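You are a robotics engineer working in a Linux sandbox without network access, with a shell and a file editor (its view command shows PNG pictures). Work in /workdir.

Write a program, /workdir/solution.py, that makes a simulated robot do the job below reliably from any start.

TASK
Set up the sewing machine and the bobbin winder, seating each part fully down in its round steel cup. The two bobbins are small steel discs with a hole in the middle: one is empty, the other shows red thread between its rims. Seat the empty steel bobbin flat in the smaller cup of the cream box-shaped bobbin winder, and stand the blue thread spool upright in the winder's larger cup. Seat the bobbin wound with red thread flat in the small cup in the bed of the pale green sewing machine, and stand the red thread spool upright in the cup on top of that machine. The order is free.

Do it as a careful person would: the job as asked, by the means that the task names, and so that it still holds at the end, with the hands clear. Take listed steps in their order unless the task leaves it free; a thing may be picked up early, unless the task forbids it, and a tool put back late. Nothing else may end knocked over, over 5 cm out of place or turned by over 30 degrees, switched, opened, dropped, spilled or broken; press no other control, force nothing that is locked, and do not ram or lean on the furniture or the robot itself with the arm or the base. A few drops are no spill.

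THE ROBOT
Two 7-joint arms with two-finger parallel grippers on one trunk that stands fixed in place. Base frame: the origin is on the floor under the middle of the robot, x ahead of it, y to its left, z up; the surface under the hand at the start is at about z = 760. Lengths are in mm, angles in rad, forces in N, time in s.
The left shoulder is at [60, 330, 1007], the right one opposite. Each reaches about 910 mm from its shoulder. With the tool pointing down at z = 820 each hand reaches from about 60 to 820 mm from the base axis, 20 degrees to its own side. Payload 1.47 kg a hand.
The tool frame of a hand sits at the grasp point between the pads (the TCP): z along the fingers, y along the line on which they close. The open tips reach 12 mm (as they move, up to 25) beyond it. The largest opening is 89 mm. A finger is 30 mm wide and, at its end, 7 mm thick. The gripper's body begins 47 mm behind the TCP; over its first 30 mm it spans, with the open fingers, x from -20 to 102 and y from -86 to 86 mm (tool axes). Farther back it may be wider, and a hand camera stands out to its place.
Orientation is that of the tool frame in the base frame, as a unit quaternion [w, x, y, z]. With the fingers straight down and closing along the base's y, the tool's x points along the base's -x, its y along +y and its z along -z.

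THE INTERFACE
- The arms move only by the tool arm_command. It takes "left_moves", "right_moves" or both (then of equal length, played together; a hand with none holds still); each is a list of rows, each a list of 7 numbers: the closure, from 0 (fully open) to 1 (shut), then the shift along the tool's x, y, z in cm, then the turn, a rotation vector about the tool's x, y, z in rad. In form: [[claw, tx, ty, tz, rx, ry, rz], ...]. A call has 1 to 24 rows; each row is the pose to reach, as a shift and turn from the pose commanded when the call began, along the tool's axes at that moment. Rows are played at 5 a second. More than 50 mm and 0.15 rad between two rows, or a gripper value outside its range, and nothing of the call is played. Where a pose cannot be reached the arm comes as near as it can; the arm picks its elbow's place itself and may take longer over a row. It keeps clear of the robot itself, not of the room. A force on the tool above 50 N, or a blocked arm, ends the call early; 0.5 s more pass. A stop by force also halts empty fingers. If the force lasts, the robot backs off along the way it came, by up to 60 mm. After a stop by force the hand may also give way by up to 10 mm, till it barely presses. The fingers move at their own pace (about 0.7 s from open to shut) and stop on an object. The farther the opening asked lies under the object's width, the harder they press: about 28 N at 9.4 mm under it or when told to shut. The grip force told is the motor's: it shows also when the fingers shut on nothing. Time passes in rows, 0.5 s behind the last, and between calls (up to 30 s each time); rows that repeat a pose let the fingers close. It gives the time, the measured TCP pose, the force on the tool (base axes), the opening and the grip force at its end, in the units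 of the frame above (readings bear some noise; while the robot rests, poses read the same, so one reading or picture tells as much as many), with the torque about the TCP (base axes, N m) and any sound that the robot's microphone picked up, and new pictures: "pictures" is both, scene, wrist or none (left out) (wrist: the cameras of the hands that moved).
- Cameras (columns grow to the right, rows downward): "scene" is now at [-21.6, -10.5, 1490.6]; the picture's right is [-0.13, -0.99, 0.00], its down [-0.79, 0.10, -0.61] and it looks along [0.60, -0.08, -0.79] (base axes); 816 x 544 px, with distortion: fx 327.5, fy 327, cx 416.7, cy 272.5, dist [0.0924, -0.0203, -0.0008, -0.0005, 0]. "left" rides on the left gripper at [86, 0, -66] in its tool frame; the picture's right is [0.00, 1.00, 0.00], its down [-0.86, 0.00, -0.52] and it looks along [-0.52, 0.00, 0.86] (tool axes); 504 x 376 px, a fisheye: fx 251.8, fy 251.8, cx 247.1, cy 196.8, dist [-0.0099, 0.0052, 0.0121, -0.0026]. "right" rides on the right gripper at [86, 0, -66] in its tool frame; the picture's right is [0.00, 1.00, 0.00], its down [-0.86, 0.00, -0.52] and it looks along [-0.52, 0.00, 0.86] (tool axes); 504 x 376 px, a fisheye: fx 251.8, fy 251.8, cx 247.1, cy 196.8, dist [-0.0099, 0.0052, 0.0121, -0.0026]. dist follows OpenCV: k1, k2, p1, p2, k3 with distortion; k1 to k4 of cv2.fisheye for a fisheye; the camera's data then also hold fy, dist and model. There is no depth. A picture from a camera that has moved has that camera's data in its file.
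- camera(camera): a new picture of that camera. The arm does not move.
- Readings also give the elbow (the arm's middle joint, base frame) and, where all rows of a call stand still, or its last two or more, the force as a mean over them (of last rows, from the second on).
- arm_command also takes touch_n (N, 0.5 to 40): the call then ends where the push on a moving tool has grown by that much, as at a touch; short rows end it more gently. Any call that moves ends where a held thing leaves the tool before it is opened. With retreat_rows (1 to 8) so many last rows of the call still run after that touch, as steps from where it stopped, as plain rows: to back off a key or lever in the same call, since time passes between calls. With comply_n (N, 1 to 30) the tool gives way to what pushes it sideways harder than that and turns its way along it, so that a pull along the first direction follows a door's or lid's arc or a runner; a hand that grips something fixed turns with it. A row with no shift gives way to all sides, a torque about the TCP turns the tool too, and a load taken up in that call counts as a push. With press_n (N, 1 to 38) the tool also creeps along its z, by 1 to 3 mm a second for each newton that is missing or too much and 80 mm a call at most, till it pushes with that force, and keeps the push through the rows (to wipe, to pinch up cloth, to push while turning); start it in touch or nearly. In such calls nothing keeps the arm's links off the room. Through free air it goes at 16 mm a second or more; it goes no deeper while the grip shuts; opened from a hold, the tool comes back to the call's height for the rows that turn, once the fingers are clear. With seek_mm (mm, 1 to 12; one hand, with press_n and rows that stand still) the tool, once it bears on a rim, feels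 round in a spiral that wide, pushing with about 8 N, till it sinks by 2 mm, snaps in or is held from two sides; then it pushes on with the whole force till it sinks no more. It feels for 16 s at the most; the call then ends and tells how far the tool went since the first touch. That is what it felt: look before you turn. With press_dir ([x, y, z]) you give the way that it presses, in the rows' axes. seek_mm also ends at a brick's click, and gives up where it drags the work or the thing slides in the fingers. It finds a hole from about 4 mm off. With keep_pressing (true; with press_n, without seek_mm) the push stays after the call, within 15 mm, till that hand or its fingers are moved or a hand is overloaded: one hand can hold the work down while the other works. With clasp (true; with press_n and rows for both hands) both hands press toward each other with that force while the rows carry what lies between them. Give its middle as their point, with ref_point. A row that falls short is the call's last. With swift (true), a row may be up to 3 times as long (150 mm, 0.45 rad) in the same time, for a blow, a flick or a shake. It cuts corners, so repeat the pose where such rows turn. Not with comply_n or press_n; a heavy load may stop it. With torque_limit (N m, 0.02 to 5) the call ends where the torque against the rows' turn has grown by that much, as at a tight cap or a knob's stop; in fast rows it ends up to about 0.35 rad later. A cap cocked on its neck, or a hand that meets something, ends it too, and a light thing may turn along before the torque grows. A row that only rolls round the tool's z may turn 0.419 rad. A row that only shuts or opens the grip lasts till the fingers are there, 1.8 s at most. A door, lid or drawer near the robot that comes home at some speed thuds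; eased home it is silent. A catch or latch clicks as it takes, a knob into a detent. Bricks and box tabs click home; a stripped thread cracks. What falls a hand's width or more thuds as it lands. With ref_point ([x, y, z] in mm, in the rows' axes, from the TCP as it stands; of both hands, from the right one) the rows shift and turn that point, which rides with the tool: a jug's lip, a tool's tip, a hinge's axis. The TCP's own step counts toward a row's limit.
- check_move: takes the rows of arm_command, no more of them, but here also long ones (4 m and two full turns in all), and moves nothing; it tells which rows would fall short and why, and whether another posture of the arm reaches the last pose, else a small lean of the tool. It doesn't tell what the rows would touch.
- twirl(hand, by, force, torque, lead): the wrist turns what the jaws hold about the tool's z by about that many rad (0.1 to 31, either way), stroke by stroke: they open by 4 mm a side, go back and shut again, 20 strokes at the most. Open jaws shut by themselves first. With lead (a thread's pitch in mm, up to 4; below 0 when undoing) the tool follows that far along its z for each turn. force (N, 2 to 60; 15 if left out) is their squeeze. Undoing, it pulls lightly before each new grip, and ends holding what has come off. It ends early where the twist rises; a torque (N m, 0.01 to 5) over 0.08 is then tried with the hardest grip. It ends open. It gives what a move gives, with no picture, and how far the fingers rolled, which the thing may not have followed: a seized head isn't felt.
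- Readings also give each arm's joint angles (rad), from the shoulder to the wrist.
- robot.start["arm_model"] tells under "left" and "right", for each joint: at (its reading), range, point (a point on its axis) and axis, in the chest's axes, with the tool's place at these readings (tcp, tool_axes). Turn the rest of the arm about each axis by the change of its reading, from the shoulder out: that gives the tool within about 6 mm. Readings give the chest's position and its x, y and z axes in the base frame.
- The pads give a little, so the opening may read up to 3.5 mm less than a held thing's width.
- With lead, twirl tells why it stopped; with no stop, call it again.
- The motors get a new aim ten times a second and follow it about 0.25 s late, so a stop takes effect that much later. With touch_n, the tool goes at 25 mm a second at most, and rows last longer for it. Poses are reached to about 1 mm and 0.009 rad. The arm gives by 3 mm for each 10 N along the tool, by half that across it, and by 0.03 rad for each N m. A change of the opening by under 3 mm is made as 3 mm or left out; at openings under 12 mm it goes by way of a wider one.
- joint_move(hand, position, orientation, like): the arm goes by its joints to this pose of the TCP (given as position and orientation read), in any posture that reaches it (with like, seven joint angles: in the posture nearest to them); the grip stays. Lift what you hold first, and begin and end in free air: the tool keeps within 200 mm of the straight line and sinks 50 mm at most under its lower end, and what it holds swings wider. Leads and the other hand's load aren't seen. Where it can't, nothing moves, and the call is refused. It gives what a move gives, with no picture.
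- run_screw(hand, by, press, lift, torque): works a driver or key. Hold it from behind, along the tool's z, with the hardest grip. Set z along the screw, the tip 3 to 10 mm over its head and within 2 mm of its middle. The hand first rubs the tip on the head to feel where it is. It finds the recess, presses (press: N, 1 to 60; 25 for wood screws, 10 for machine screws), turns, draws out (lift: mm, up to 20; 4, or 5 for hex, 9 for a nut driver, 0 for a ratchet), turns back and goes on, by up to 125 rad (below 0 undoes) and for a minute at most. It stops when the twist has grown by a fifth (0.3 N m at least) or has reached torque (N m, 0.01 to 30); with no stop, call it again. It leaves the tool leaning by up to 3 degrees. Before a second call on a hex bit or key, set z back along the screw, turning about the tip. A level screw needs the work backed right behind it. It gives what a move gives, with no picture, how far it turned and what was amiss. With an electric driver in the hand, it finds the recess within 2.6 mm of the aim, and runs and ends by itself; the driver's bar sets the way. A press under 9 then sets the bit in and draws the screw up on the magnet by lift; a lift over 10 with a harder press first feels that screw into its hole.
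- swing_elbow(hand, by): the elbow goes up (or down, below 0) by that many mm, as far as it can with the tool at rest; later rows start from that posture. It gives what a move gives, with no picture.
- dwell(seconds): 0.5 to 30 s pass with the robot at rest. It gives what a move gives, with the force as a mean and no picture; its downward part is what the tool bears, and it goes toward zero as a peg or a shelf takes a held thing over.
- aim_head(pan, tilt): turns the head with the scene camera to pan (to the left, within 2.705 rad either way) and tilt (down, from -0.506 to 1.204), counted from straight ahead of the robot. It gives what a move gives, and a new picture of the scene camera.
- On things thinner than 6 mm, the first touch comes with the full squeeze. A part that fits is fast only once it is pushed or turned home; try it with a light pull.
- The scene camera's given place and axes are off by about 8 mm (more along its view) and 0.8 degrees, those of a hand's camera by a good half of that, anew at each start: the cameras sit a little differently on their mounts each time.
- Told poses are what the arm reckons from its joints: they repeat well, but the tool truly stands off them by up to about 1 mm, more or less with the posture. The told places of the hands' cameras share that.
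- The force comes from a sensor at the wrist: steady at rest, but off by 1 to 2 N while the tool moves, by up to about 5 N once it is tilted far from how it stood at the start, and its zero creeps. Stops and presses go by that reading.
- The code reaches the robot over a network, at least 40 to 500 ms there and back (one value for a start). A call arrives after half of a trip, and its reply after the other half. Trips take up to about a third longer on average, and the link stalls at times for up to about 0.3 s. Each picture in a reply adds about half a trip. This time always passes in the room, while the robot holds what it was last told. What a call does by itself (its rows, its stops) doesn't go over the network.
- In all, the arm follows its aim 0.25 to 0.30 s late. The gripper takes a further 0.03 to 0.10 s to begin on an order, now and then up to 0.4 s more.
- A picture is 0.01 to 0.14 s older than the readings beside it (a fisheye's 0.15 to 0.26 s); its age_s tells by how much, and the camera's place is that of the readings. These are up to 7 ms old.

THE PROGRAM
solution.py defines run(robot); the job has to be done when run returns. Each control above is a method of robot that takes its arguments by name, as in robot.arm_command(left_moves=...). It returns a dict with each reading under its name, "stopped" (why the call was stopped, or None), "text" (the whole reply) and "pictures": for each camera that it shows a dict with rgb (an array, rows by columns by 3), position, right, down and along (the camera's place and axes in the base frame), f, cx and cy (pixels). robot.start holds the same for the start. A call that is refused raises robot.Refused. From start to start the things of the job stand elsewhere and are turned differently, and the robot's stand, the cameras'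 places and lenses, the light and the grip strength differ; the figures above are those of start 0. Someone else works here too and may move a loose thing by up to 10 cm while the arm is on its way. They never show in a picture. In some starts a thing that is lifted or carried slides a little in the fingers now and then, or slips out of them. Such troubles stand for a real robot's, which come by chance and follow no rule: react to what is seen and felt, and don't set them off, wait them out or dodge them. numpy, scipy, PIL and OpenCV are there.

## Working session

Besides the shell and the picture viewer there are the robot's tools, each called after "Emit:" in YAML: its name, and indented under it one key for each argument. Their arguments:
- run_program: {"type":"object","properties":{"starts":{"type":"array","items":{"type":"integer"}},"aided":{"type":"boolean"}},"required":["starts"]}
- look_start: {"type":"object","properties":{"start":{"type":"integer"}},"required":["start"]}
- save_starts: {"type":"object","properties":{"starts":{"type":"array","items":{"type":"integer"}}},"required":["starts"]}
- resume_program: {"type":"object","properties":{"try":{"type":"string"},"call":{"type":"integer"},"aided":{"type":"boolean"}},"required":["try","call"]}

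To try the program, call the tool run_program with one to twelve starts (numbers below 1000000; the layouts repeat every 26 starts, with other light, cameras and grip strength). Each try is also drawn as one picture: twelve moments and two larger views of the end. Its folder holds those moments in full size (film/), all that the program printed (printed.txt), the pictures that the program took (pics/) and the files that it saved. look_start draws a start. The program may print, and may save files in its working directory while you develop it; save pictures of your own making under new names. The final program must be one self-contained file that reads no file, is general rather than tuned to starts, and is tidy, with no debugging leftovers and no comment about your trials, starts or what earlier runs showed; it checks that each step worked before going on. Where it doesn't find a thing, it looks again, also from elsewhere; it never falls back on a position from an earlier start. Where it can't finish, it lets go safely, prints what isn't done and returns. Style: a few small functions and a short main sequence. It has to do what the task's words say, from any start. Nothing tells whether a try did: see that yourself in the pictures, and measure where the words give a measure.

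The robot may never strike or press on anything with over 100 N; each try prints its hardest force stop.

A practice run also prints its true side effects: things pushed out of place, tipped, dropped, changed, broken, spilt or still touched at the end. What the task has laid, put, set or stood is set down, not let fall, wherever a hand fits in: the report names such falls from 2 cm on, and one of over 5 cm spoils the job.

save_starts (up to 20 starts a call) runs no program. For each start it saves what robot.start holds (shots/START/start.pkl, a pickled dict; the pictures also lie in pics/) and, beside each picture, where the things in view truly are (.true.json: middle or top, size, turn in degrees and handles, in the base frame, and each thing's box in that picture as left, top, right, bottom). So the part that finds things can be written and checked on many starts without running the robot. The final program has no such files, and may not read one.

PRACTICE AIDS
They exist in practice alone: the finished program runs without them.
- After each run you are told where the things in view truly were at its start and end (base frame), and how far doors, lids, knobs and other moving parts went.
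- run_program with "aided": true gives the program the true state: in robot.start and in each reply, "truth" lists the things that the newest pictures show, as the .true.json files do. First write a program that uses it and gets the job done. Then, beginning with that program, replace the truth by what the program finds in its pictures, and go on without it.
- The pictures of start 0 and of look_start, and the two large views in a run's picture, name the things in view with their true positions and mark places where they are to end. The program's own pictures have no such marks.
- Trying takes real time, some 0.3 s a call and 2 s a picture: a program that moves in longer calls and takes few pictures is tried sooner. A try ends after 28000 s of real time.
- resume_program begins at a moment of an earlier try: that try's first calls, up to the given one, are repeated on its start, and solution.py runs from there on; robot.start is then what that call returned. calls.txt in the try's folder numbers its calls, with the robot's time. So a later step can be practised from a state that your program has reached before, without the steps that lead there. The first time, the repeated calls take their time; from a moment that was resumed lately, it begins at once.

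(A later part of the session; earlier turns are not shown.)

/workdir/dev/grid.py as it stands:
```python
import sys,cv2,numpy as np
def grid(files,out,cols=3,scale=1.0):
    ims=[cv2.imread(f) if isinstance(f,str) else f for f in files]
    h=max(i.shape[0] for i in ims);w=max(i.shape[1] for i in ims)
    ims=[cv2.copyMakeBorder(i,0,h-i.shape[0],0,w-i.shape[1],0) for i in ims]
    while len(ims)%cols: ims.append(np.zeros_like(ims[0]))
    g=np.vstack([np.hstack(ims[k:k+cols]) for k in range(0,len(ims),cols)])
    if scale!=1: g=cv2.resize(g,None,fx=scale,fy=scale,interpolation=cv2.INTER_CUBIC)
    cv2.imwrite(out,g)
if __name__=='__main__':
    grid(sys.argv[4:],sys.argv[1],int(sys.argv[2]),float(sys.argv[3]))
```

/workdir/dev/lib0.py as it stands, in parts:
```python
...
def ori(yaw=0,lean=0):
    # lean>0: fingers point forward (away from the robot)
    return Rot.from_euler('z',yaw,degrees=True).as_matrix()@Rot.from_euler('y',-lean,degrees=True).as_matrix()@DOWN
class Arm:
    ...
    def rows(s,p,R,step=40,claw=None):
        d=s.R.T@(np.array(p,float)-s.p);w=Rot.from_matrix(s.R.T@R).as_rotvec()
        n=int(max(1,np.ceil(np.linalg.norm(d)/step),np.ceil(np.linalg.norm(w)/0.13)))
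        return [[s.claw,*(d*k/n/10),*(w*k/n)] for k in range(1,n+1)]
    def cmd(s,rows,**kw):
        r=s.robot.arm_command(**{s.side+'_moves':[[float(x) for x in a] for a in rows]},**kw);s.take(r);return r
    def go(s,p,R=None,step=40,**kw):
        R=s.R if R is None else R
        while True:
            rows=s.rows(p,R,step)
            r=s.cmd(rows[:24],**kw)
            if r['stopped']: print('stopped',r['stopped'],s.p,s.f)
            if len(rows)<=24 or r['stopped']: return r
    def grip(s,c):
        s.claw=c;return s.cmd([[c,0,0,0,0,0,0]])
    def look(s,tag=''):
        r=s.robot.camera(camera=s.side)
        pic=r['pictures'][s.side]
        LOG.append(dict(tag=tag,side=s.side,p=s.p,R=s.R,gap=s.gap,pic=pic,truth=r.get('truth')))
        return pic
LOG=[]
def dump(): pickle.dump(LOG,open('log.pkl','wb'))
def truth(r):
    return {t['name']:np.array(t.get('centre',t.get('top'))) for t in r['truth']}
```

```bash
cd /workdir; python3 - <<'E'
s=open('dev/lib0.py').read()
s=s.replace("r=s.cmd(rows[:24],**kw)","r=s.cmd((rows+rows[-1:]*hold)[:24],**kw)").replace("step=40,**kw):\n        R=s.R","step=40,hold=2,**kw):\n        R=s.R")
s=s.replace("if r['stopped']: print('stopped',r['stopped'],s.p,s.f)","if r['stopped'] and 'as was asked' not in r['stopped']: print('stopped',r['stopped'],s.p,s.f)")
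s=s.replace("len(rows)<=24","len(rows)+hold<=24")
open('dev/lib0.py','w').write(s)
E
cat dev/lib0.py > solution.py; cat >> solution.py <<'E'
LEAN=15
def tcp(base,R,over):
    return np.array(base,float)+[0,0,over]-R@[2,0,25.3]
def heading(s,p):
    az=np.degrees(np.arctan2(p[1]-s*330,p[0]-60));return s*max(0,s*az+15)
def job(robot,A,s,T,name,cupname,d,h,over):
    def upd():
        for t in LOG[-1]['truth']:
            if t['name']==name: return t
    b=T[name].copy();b[2]=760;c=T[cupname]
    R=ori(heading(s,b),LEAN);A.claw=0
    A.go([min(A.p[0],420),A.p[1],max(A.p[2],900)]);A.go([420,b[1],max(900,min(A.p[2],1000))],R)
    for k in range(3):
        A.go(tcp(b,R,h+40),R);A.look('hover '+name);t=upd()
        nb=np.array(t['centre']);nb[2]=760
        if np.linalg.norm(nb-b)<2:break
        print('moved',name,b,nb);b=nb;R=ori(heading(s,b),LEAN)
    A.claw=1-(d+24)/88.8
    A.go(tcp(b,R,h+10),R);A.go(tcp(b,R,over),R,touch_n=6,step=5);A.look('pre '+name)
    if np.linalg.norm(np.array(upd()['centre'])[:2]-b[:2])>2: print('moved late',upd())
    A.grip(1);A.look('held '+name);g=A.gap
    A.go(tcp(b,R,80),R);A.look('lifted '+name)
    R2=ori(heading(s,c),LEAN);z=c[2]+45
    if c[2]>900:
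        A.go(tcp([min(b[0],c[0]-170),b[1],840],R,over),R);A.go(tcp([c[0]-170,c[1],z],R2,over),R2)
    else: A.go(tcp([c[0]-70,c[1],z],R2,over),R2)
    A.go(tcp(c,R2,over+28),R2);A.look('over '+name);t=upd()
    print(name,'gap',g,A.gap,'rel',None if t is None else (np.array(t['centre'])-(A.p+A.R@[2,0,25.3]+[0,0,h/2-over])).round(1),t and t['tilt'],end=' ')
    if A.gap<5: print('LOST',t); A.grip(0);A.go(A.p+[-150,0,20]);A.look('lost');print(upd());return
    A.go(tcp(c,R2,over+14),R2)
    r=A.go(tcp(c,R2,over-4),R2,touch_n=4,step=2,hold=0);print('touch',(A.p-tcp(c,R2,over)).round(1),A.f,end=' ');A.look('seated '+name)
    A.grip(1-(d+20)/88.8);A.go(A.p+[0,0,h-over+8]);A.claw=0;A.go(A.p+[-15,0,20]);A.look('done '+name);t=upd();print('end',np.array(t['centre'])-c,t['tilt'])
    A.go(A.p+[-150,0,20])
def run(robot):
    T=truth(robot.start)
    L=Arm(robot,'left');R=Arm(robot,'right')
    for A,s in ((L,1),(R,-1)):
        A.go([330,s*330,1220],ori(s*15,0))
    for A,s in ((L,1),(R,-1)):
        for p,yaw,lean in [((380,220,1180),10,0),((390,300,1000),15,0),((390,230,900),60,0),((390,230,900),120,0),((390,230,880),15,15),((390,140,900),10,-15)]:
            A.go([p[0],s*p[1],p[2]],ori(s*yaw,lean));A.look('cal')
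        for l in LOG: T.update(truth(l))
        if s==1:
            c=T["bobbin winder's chuck"];c2=T["bobbin winder's spool cup"];m=(c+c2)/2
            A.go(m+[-40,-50,80],ori(0,0));A.look('w')
            A.go(m+[-20,50,80],ori(0,0));A.look('w')
            A.go(m+[20,0,70],ori(0,0));A.look('w')
            job(robot,A,s,T,'blue thread spool',"bobbin winder's spool cup",32,42,20)
            for l in LOG: T.update(truth(l))
            job(robot,A,s,T,'bare steel bobbin',"bobbin winder's chuck",21,12,7.5)
        else:
            c=T["sewing machine's bobbin cup"];c2=T["sewing machine's spool cup"]
            A.go(c+[-60,40,80],ori(-10,5));A.look('mb')
            A.go(c+[-50,-40,80],ori(-10,5));A.look('mb')
            A.go(c+[-150,0,120],ori(-10,0))
            A.go(c2+[-200,0,100],ori(-10,0))
            A.go(c2+[-20,40,80],ori(-10,0));A.look('ms')
            A.go(c2+[10,-30,80],ori(-10,0));A.look('ms')
            job(robot,A,s,T,'red thread spool',"sewing machine's spool cup",32,42,20)
            for l in LOG: T.update(truth(l))
            job(robot,A,s,T,'red bobbin',"sewing machine's bobbin cup",21,12,7.5)
        A.go([330,s*330,1150],ori(s*15,0))
    dump()
E
```

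```text
(no output)
```

Emit:
run_program:
  starts: [0,1]
  aided: true

```text
start 0: the program ran to its end; ended at 163 s after 133 calls; force stops 2, the hardest at 50 N; side effects: none; picture: runs/006_start0/film.png
truly, at the start (base frame, mm): bare steel bobbin middle [495.0, 136.0, 766.0], turned 67.0 degrees; bobbin winder's chuck top [605.0, 140.0, 804.0], turned -90.0 degrees; blue thread spool middle [516.0, 274.0, 781.0], turned -16.0 degrees; bobbin winder's spool cup top [605.0, 60.0, 803.0], turned -90.0 degrees; red bobbin middle [432.0, -97.0, 766.0], turned -134.0 degrees; sewing machine's bobbin cup top [564.0, -240.0, 813.0], turned -90.0 degrees; red thread spool middle [340.0, -429.0, 781.0], turned -85.0 degrees; sewing machine's spool cup top [626.0, -290.0, 1028.0], turned -90.0 degrees; button press lever middle [629.0, 348.0, 1082.0], turned to 0.0 degrees (shut 0.0, open 66.0); sewing machine sew key middle [586.0, -148.0, 925.0], slid to -0.0 (shut 0.0, open 2.0); sewing machine foot lifter middle [626.0, -102.0, 943.0], turned to 40.0 degrees (shut 0.0, open 40.0)
truly, at the end (base frame, mm): bare steel bobbin middle [605.0, 140.0, 810.0], turned 67.0 degrees; bobbin winder's chuck top [605.0, 140.0, 804.0], turned -91.0 degrees; blue thread spool middle [605.0, 59.0, 824.0], turned -23.0 degrees; bobbin winder's spool cup top [605.0, 60.0, 803.0], turned -90.0 degrees; red bobbin middle [563.0, -240.0, 822.0], turned -139.0 degrees; sewing machine's bobbin cup top [565.0, -239.0, 813.0], turned -90.0 degrees; red thread spool middle [626.0, -291.0, 1049.0], turned -62.0 degrees; sewing machine's spool cup top [627.0, -289.0, 1028.0], turned -90.0 degrees; button press lever middle [629.0, 348.0, 1082.0],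 turned to 0.0 degrees (shut 0.0, open 66.0); sewing machine hand wheel middle [626.0, -485.0, 970.0], turned to 0.7 degrees (shut 0.0, open 180.0); sewing machine sew key middle [587.0, -147.0, 925.0], slid to -0.0 (shut 0.0, open 2.0); sewing machine switch middle [568.0, -419.0, 850.0], turned to -7.0 degrees (shut -7.0, open 7.0); sewing machine middle [627.0, -279.0, 899.0], turned -90.0 degrees; sewing machine foot lifter middle [627.0, -102.0, 943.0], turned to 39.2 degrees (shut 0.0, open 40.0); button press ram middle [701.0, 379.0, 937.0], slid to 0.0 (shut 0.0, open 76.0); sewing machine needle bar middle [615.0, -147.0, 877.0], slid to 2.6 (shut 0.0, open 15.0)
truly, parts that move: button press lever turns from 0 (shut) to 66 (open) degrees: 0 at the start, 0 to 0 on the way, 0 at the end; sewing machine sew key slides from 0 (shut) to 2 (open) mm: -0 at the start, -0 to -0 on the way, -0 at the end; sewing machine foot lifter turns from 0 (shut) to 40 (open) degrees: 40 at the start, 39.2 to 40 on the way, 39.2 at the end; sewing machine hand wheel turns from 0 (shut) to 180 (open) degrees: -0 at the start, -0 to 0.7 on the way, 0.7 at the end; sewing machine switch turns from -7 (shut) to 7 (open) degrees: -7 at the start, -7 to -7 on the way, -7 at the end; button press ram slides from 0 (shut) to 76 (open) mm: 0 at the start, 0 to 0 on the way, 0 at the end; bobbin winder spindle turns from 0 (shut) to 90 (open) degrees: -0 at the start, -1.7 to -0 on the way, -1.1 at the end; bobbin winder switch turns from -7 (shut) to 7 (open) degrees: -7 at the start, -7 to -7 on the way, -7 at the end
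blue thread spool gap 29.6 29.6 rel [ 0.2  0.  -0.8] 0 touch [-0.1 -0.3  0.3] [ 0.  -0.3  0.6] end [ 0. -1. 21.] 0
bare steel bobbin gap 19.6 19.6 rel [-0.3 -0.2 -0.5] 0 touch [0.7 0.1 1.4] [ 0.4 -0.4  1. ] end [0. 0. 6.] 0
red thread spool gap 31.6 31.6 rel [-0.7 -0.5  0.1] 0 touch [ 0.  -0.3 -0.4] [ 0.2 -0.5  0.7] end [ 0. -1. 21.] 0
stopped stopped in row 4 (right hand): the force on the tool passed its limit at 50 N (the readings are from after the stop); the commanded pose is now the measured one [ 552.7 -238.8  874.5] [ 0.1 -0.5 -0.4]
red bobbin gap 20.8 20.8 rel [-1.3 -0.8 -0. ] 0 stopped stopped in row 3 (right hand): the force on the tool passed its limit at 50 N (the readings are from after the stop); the commanded pose is now the measured one [ 556.7 -240.2  861.6] [ 0.3 -0.1 -0.5]
touch [-3.2  0.2 13.7] [ 0.2 -0.3  0.1] end [-1.  0.  9.] 17

start 1: the program ran to its end; ended at 160 s after 130 calls; force stops 1, the hardest at 50 N; side effects: none; picture: runs/006_start1/film.png
truly, at the start (base frame, mm): bare steel bobbin middle [486.0, 126.0, 766.0], turned 92.0 degrees; bobbin winder's chuck top [605.0, 140.0, 804.0], turned -90.0 degrees; blue thread spool middle [436.0, 390.0, 781.0], turned 129.0 degrees; bobbin winder's spool cup top [605.0, 60.0, 803.0], turned -90.0 degrees; red bobbin middle [433.0, -78.0, 766.0], turned -159.0 degrees; sewing machine's bobbin cup top [564.0, -240.0, 813.0], turned -90.0 degrees; red thread spool middle [416.0, -343.0, 781.0], turned -31.0 degrees; sewing machine's spool cup top [626.0, -290.0, 1028.0], turned -90.0 degrees; sewing machine sew key middle [586.0, -148.0, 925.0], slid to -0.0 (shut 0.0, open 2.0); button press lever middle [629.0, 348.0, 1082.0], turned to 0.0 degrees (shut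 0.0, open 66.0); sewing machine foot lifter middle [626.0, -102.0, 943.0], turned to 40.0 degrees (shut 0.0, open 40.0)
truly, at the end (base frame, mm): bare steel bobbin middle [606.0, 140.0, 810.0], turned 91.0 degrees; bobbin winder's chuck top [605.0, 140.0, 804.0], turned -89.0 degrees; blue thread spool middle [605.0, 60.0, 824.0], turned 108.0 degrees; bobbin winder's spool cup top [605.0, 60.0, 803.0], turned -90.0 degrees; red bobbin middle [458.0, -128.0, 766.0], turned -95.0 degrees; sewing machine's bobbin cup top [564.0, -240.0, 813.0], turned -90.0 degrees; red thread spool middle [627.0, -289.0, 1049.0], turned -18.0 degrees; sewing machine's spool cup top [626.0, -290.0, 1028.0], turned -90.0 degrees; button press lever middle [629.0, 348.0, 1082.0], turned to 0.0 degrees (shut 0.0, open 66.0); sewing machine hand wheel middle [626.0, -486.0, 970.0], turned to 0.3 degrees (shut 0.0, open 180.0); sewing machine sew key middle [586.0, -148.0, 925.0], slid to -0.0 (shut 0.0, open 2.0); sewing machine switch middle [568.0, -420.0, 850.0], turned to -7.0 degrees (shut -7.0, open 7.0); sewing machine middle [626.0, -280.0, 899.0], turned -90.0 degrees; sewing machine foot lifter middle [626.0, -102.0, 943.0], turned to 39.1 degrees (shut 0.0, open 40.0); button press ram middle [701.0, 379.0, 937.0], slid to 0.0 (shut 0.0, open 76.0); sewing machine needle bar middle [614.0, -148.0, 878.0], slid to 1.9 (shut 0.0, open 15.0)
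truly, parts that move: sewing machine sew key slides from 0 (shut) to 2 (open) mm: -0 at the start, -0 to -0 on the way, -0 at the end; button press lever turns from 0 (shut) to 66 (open) degrees: 0 at the start, 0 to 0 on the way, 0 at the end; sewing machine foot lifter turns from 0 (shut) to 40 (open) degrees: 40 at the start, 39.1 to 40 on the way, 39.1 at the end; sewing machine hand wheel turns from 0 (shut) to 180 (open) degrees: -0 at the start, -0 to 0.3 on the way, 0.3 at the end; sewing machine switch turns from -7 (shut) to 7 (open) degrees: -7 at the start, -7 to -7 on the way, -7 at the end; button press ram slides from 0 (shut) to 76 (open) mm: 0 at the start, 0 to 0 on the way, 0 at the end; bobbin winder spindle turns from 0 (shut) to 90 (open) degrees: -0 at the start, -0 to 0.9 on the way, 0.6 at the end; bobbin winder switch turns from -7 (shut) to 7 (open) degrees: -7 at the start, -7 to -7 on the way, -7 at the end
blue thread spool gap 30.7 30.4 rel [ 0.1  0.3 -0.3] 0 touch [ 0.1 -0.5  0.3] [-0.2  0.2  0.3] end [ 0.  0. 21.] 0
bare steel bobbin gap 20.8 20.8 rel [ 0.5  0.1 -0.7] 0 touch [ 0.1 -0.1  1.8] [-0.8 -0.4  0.4] end [1. 0. 6.] 0
moved red thread spool [ 416. -343.  760.] [ 480. -415.  760.]
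red thread spool gap 31.6 31.6 rel [ 0.   0.2 -0.7] 0 touch [0.1 0.1 0.2] [ 0.  -0.3  0.4] end [ 0.  0. 21.] 0
stopped stopped in row 4 (right hand): the held thing left the tool; the commanded pose is now the measured one [ 465.4 -176.8  879.7] [-0.1 -0.3 -0.4]
stopped stopped in row 5 (right hand): the force on the tool passed its limit at 50 N (the readings are from after the stop); the commanded pose is now the measured one [ 552.7 -235.8  874.4] [ 0.3 -0.6 -0.2]
red bobbin gap 19.5 0.0 rel [-99.3 108.2 -81.9] 180 LOST {'name': 'red bobbin', 'centre': [458.0, -128.0, 766.0], 'size': [21.0, 21.0, 12.0], 'yaw': -95.0, 'tilt': 180, 'foot_top_z': [760.0, 772.0]}
{'name': 'red bobbin', 'centre': [458.0, -128.0, 766.0], 'size': [21.0, 21.0, 12.0], 'yaw': -95.0, 'tilt': 180, 'foot_top_z': [760.0, 772.0]}
```

```bash
cd /workdir; ls runs/006_start0/film; python3 - <<'E'
import pickle,sys;sys.path.insert(0,'dev')
from grid import grid
L=pickle.load(open('runs/006_start0/log.pkl','rb'))
sel=[l for l in L if 'red' in l['tag']]
print([l['tag'] for l in sel])
grid([l['pic']['rgb'][...,::-1] for l in sel[1:7]+sel[8:]],'dev/a.png',4,0.8)
E
```

```text
00_0s.png
01_14s.png
02_32s.png
03_44s.png
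04_55s.png
05_67s.png
06_87s.png
07_100s.png
08_112s.png
09_127s.png
10_151s.png
11_163s.png
['hover red thread spool', 'pre red thread spool', 'held red thread spool', 'lifted red thread spool', 'over red thread spool', 'seated red thread spool', 'done red thread spool', 'hover red bobbin', 'pre red bobbin', 'held red bobbin', 'lifted red bobbin', 'over red bobbin', 'seated red bobbin', 'done red bobbin']
```

View /workdir/dev/a.png

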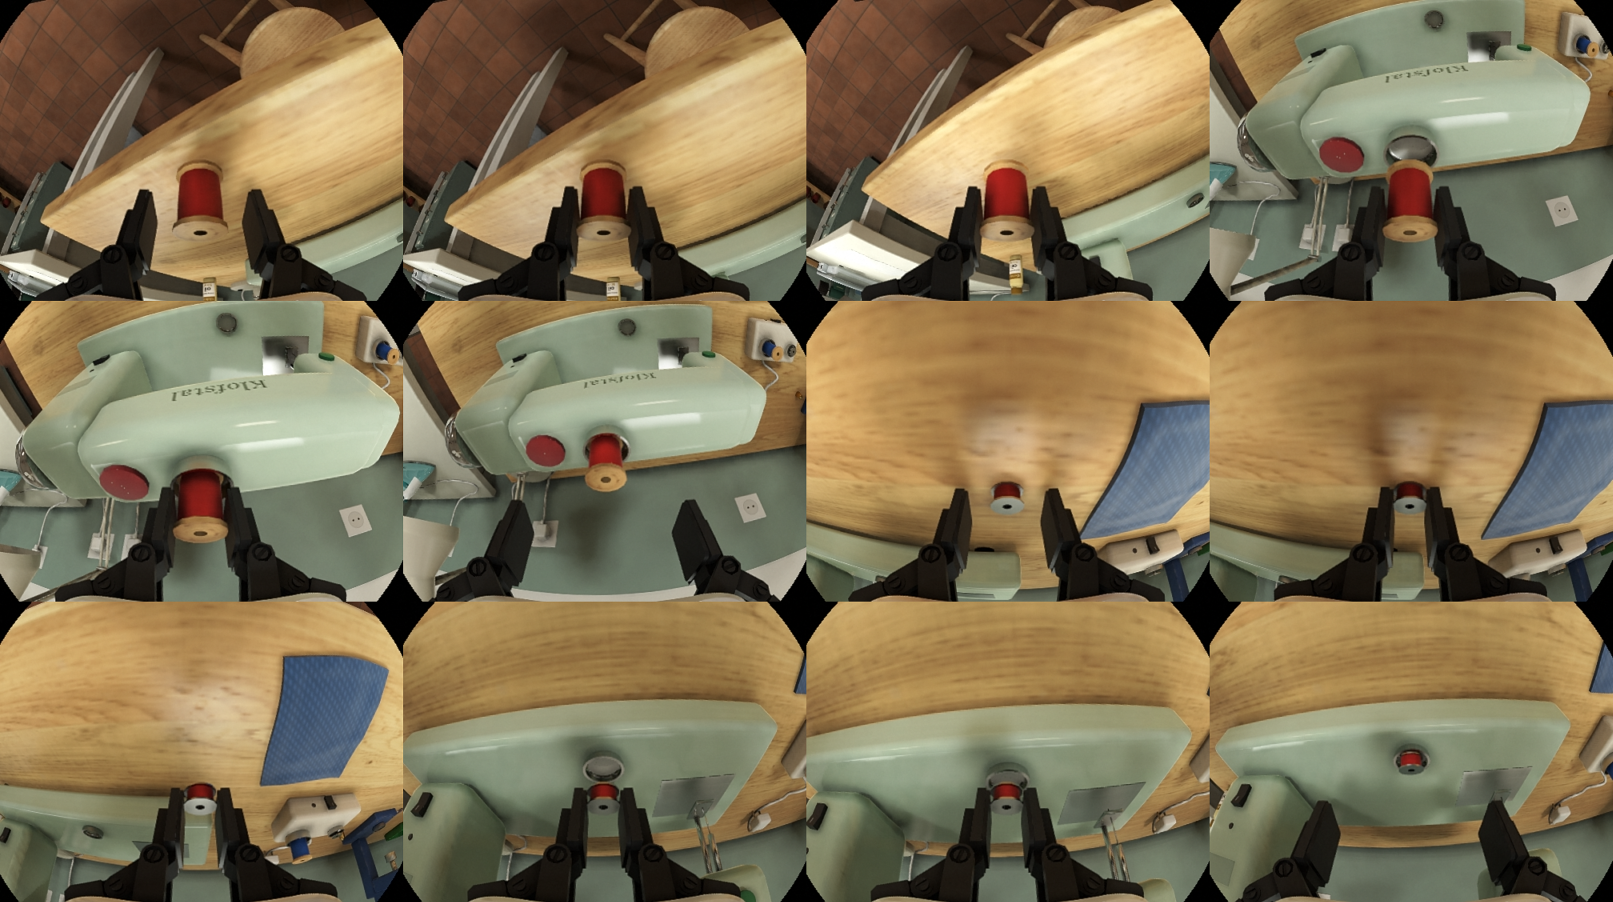

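```bash
cd /workdir; cp solution.py dev/aided1.py; cat dev/lib0.py > solution.py; cat >> solution.py <<'E'
def tcp(base,R,over):
    return np.array(base,float)+[0,0,over]-R@[2,0,25.3]
def run(robot):
    T=truth(robot.start)
    L=Arm(robot,'left');A=Arm(robot,'right')
    c=T["sewing machine's bobbin cup"]
    L.go([450,150,1150],ori(0,0))
    Rl=Rot.from_euler('x',-55,degrees=True).as_matrix()@ori(0,0)
    L.go([470,40,950],Rl)
    A.claw=.76
    A.go([420,-240,900],ori(0,15))
    for yaw in (0,-12):
      for lean in (15,20,25):
        for over in (18,36):
            R=ori(yaw,lean)
            A.go(tcp(c+[-40,0,0],R,over),R)
            r=A.go(tcp(c+[45,0,0],R,over),R,touch_n=3,step=5,hold=0)
            print(yaw,lean,over,(A.p-tcp(c,R,over)).round(1),bool(r['stopped']),A.f,r['right_ft_torque'])
            if yaw==0 and over==18: L.look();robot.camera(camera='scene')
            A.go(tcp(c+[-40,0,0],R,over),R)
E
```

```text
(no output)
```

Emit:
run_program:
  starts: [0]
  aided: true

```text
start 0: the program ran to its end; ended at 76 s after 45 calls; force stops 0; side effects: none; picture: runs/007_start0/film.png
truly, at the start (base frame, mm): bare steel bobbin middle [495.0, 136.0, 766.0], turned 67.0 degrees; bobbin winder's chuck top [605.0, 140.0, 804.0], turned -90.0 degrees; blue thread spool middle [516.0, 274.0, 781.0], turned -16.0 degrees; bobbin winder's spool cup top [605.0, 60.0, 803.0], turned -90.0 degrees; red bobbin middle [432.0, -97.0, 766.0], turned -134.0 degrees; sewing machine's bobbin cup top [564.0, -240.0, 813.0], turned -90.0 degrees; red thread spool middle [340.0, -429.0, 781.0], turned -85.0 degrees; sewing machine's spool cup top [626.0, -290.0, 1028.0], turned -90.0 degrees; button press lever middle [629.0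, 348.0, 1082.0], turned to 0.0 degrees (shut 0.0, open 66.0); sewing machine sew key middle [586.0, -148.0, 925.0], slid to -0.0 (shut 0.0, open 2.0); sewing machine foot lifter middle [626.0, -102.0, 943.0], turned to 40.0 degrees (shut 0.0, open 40.0)
truly, at the end (base frame, mm): bare steel bobbin middle [495.0, 136.0, 766.0], turned 67.0 degrees; blue thread spool middle [516.0, 274.0, 781.0], turned -16.0 degrees; bobbin winder's spool cup top [605.0, 60.0, 803.0], turned -90.0 degrees; red bobbin middle [432.0, -97.0, 766.0], turned -134.0 degrees; sewing machine's bobbin cup top [564.0, -240.0, 813.0], turned -90.0 degrees; red thread spool middle [340.0, -429.0, 781.0], turned -85.0 degrees; sewing machine's spool cup top [626.0, -290.0, 1028.0], turned -90.0 degrees; sewing machine sew key middle [586.0, -148.0, 925.0], slid to -0.0 (shut 0.0, open 2.0); sewing machine middle [626.0, -280.0, 899.0], turned -90.0 degrees; sewing machine needle bar middle [614.0, -148.0, 878.0], slid to 1.5 (shut 0.0, open 15.0); sewing machine presser foot middle [628.0, -148.0, 851.0], slid to 15.9 (shut 0.0, open 16.0); sewing machine foot lifter middle [626.0, -102.0, 943.0], turned to 39.8 degrees (shut 0.0, open 40.0); sewing machine switch middle [568.0, -420.0, 850.0], turned to -7.0 degrees (shut -7.0, open 7.0); denim patch middle [432.0, 32.0, 763.0], its own corners [[519.0, -20.0, 763.0], [505.0, 97.0, 765.0], [348.0, 82.0, 763.0], [362.0, -35.0, 763.0]], 100% lying open; bobbin winder switch middle [547.0, 100.0, 780.0], turned to -7.0 degrees (shut -7.0, open 7.0); bobbin winder middle [595.0, 100.0, 787.0], turned -90.0 degrees
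truly, parts that move: button press lever turns from 0 (shut) to 66 (open) degrees: 0 at the start, 0 to 0 on the way, 0 at the end; sewing machine sew key slides from 0 (shut) to 2 (open) mm: -0 at the start, -0 to -0 on the way, -0 at the end; sewing machine foot lifter turns from 0 (shut) to 40 (open) degrees: 40 at the start, 39.8 to 40 on the way, 39.8 at the end; bobbin winder spindle turns from 0 (shut) to 90 (open) degrees: -0 at the start, -0 to -0 on the way, -0 at the end; bobbin winder switch turns from -7 (shut) to 7 (open) degrees: -7 at the start, -7 to -7 on the way, -7 at the end; button press ram slides from 0 (shut) to 76 (open) mm: 0 at the start, 0 to 0 on the way, 0 at the end; sewing machine presser foot slides from 0 (shut) to 16 (open) mm: 16 at the start, 15.9 to 16 on the way, 15.9 at the end; sewing machine switch turns from -7 (shut) to 7 (open) degrees: -7 at the start, -7 to -7 on the way, -7 at the end
0 15 18 [-5.2  0.6 -0.6] True [-1.2 -0.1  0.3] [-0.02, -0.12, -0.03]
0 15 36 [-5.6 -0.2  0.4] True [ 0.1 -0.5  0.2] [0.04, 0.02, 0.02]
0 20 18 [ 5.7 -0.1 -0.2] True [ 0.1 -0.4 -0.2] [0.03, 0.02, 0.01]
0 20 36 [ 5.7  0.2 -0.7] True [-0.4 -0.2  0.1] [0.0, 0.0, -0.03]
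0 25 18 [16.   0.  -0.1] True [-2.  -0.2  1.1] [-0.01, -0.18, -0.04]
0 25 36 [15.8 -0.6 -0.3] True [ 0.  -0.3  0.2] [0.0, 0.02, 0.02]
-12 15 18 [-7.5 -0.7 -0.7] True [ 0.3 -0.3 -0.1] [0.01, 0.05, 0.01]
-12 15 36 [-8.  -0.5  0.9] True [-0.6  0.   0.5] [-0.01, -0.03, 0.02]
-12 20 18 [ 2.6 -0.1  0.2] True [-0.4 -0.5 -0.2] [0.03, -0.04, 0.01]
-12 20 36 [ 2.4  0.2 -0.3] True [ 0.1 -0.1 -0.1] [-0.02, 0.02, 0.0]
-12 25 18 [12.4 -0.1  0.6] True [-0.8 -0.4  0.6] [0.01, -0.07, 0.02]
-12 25 36 [12.4 -0.6 -0.1] True [ 0.  -0.4 -0.1] [0.02, -0.02, 0.03]
```

```bash
cd /workdir; python3 dev/grid.py dev/a.png 3 1 $(ls runs/007_start0/pics/*left.png | tail -3)
```

```text
(no output)
```

View /workdir/dev/a.png

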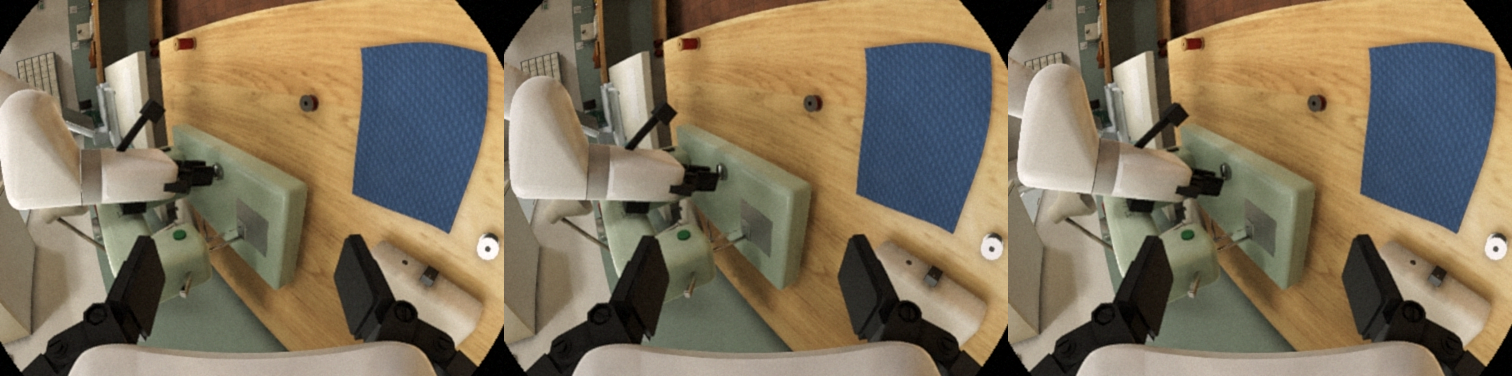

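```bash
cd /workdir; python3 - <<'E'
s=open('dev/aided1.py').read()
a=s.index('LEAN=15');b=s.index('def run(robot)')
s=s[:a]+'''
def heading(s,p):
    az=np.degrees(np.arctan2(p[1]-s*330,p[0]-60));return s*max(0,s*az+15)
def job(robot,A,s,T,name,cupname,d,h,over):
    for k in range(3):
        for l in LOG: T.update(truth(l))
        if job1(robot,A,s,T,name,cupname,d,h,over): return
def job1(robot,A,s,T,name,cupname,d,h,over):
    LEAN=15 if d>25 else 25; G=np.array([2 if d>25 else 7,0,25.3])
    def tcp(base,R,over):
        return np.array(base,float)+[0,0,over]-R@G
    def upd():
        for t in LOG[-1]['truth']:
            if t['name']==name: return t
    def rel():
        t=upd()
        return None if t is None else ((np.array(t['centre'])-(A.p+A.R@G+[0,0,h/2-over])).round(1).tolist(),t['tilt'],A.gap)
    b=T[name].copy();b[2]=760;c=T[cupname]
    R=ori(heading(s,b),LEAN);A.claw=0
    A.go([min(A.p[0],420),A.p[1],max(A.p[2],900)]);A.go([420,b[1],max(900,min(A.p[2],1000))],ori(heading(s,b),0))
    for k in range(3):
        R0=ori(heading(s,b),0)
        A.go(b+[0,0,h+75]+R0@[30,0,0],R0);A.look('top '+name)
        A.go(tcp(b,R,h+35),R);A.look('hover '+name);t=upd()
        if t is None: print('not in view');return
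        nb=np.array(t['centre']);nb[2]=760
        if np.linalg.norm(nb-b)<2:break
        print('moved',name,b,nb);b=nb;R=ori(heading(s,b),LEAN)
    if 20<t['tilt']<160: print('LYING',t);return True
    A.claw=1-(d+24)/88.8
    A.go(tcp(b,R,h+12),R);A.go(tcp(b,R,over),R,touch_n=6,step=5);A.look('pre '+name)
    if np.linalg.norm(np.array(upd()['centre'])[:2]-b[:2])>2: print('moved late',upd())
    A.grip(1);A.look('held '+name);print(name,rel(),end=' ')
    R2=ori(heading(s,c),LEAN);z=c[2]+30
    def lost(r):
        if r['stopped'] or A.gap<5:
            A.grip(0);robot.dwell(seconds=2);A.go([min(A.p[0],400),A.p[1],max(A.p[2],950)],ori(heading(s,b),0));A.look('lost');print('LOST',upd());return True
    if lost(A.go(tcp(b,R,over+30),R)): return
    if c[2]>900:
        if lost(A.go(tcp([c[0]-140,c[1],790],R2,over),R2)) or lost(A.go(tcp([c[0]-100,c[1],z],R2,over),R2)): return
    elif lost(A.go(tcp([c[0]-85,c[1],z],R2,over),R2)): return
    if lost(A.go(tcp(c,R2,over+28),R2)): return
    A.look('over '+name);print('over',rel(),end=' ')
    A.go(tcp(c,R2,over+14),R2)
    r=A.go(tcp(c,R2,over-4),R2,touch_n=4,step=2,hold=0);print('touch',(A.p-tcp(c,R2,over)).round(1),end=' ');A.look('seated '+name)
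    A.grip(1-(d+20)/88.8);A.go(A.p+[0,0,h-over+8]);A.claw=0;A.go(A.p+[-15,0,20]);A.look('done '+name);t=upd();print('end',np.array(t['centre'])-c,t['tilt'])
    A.go(A.p+[-150,0,20]);return True
'''+s[b:]
s=s.replace("21,12,7.5","21,12,7").replace("A.go(c+[-60,40,80],ori(-10,5))","A.go(c+[-60,40,80],ori(-10,5))")
open('solution.py','w').write(s);open('dev/aided2.py','w').write(s)
E
```

```text
(no output)
```

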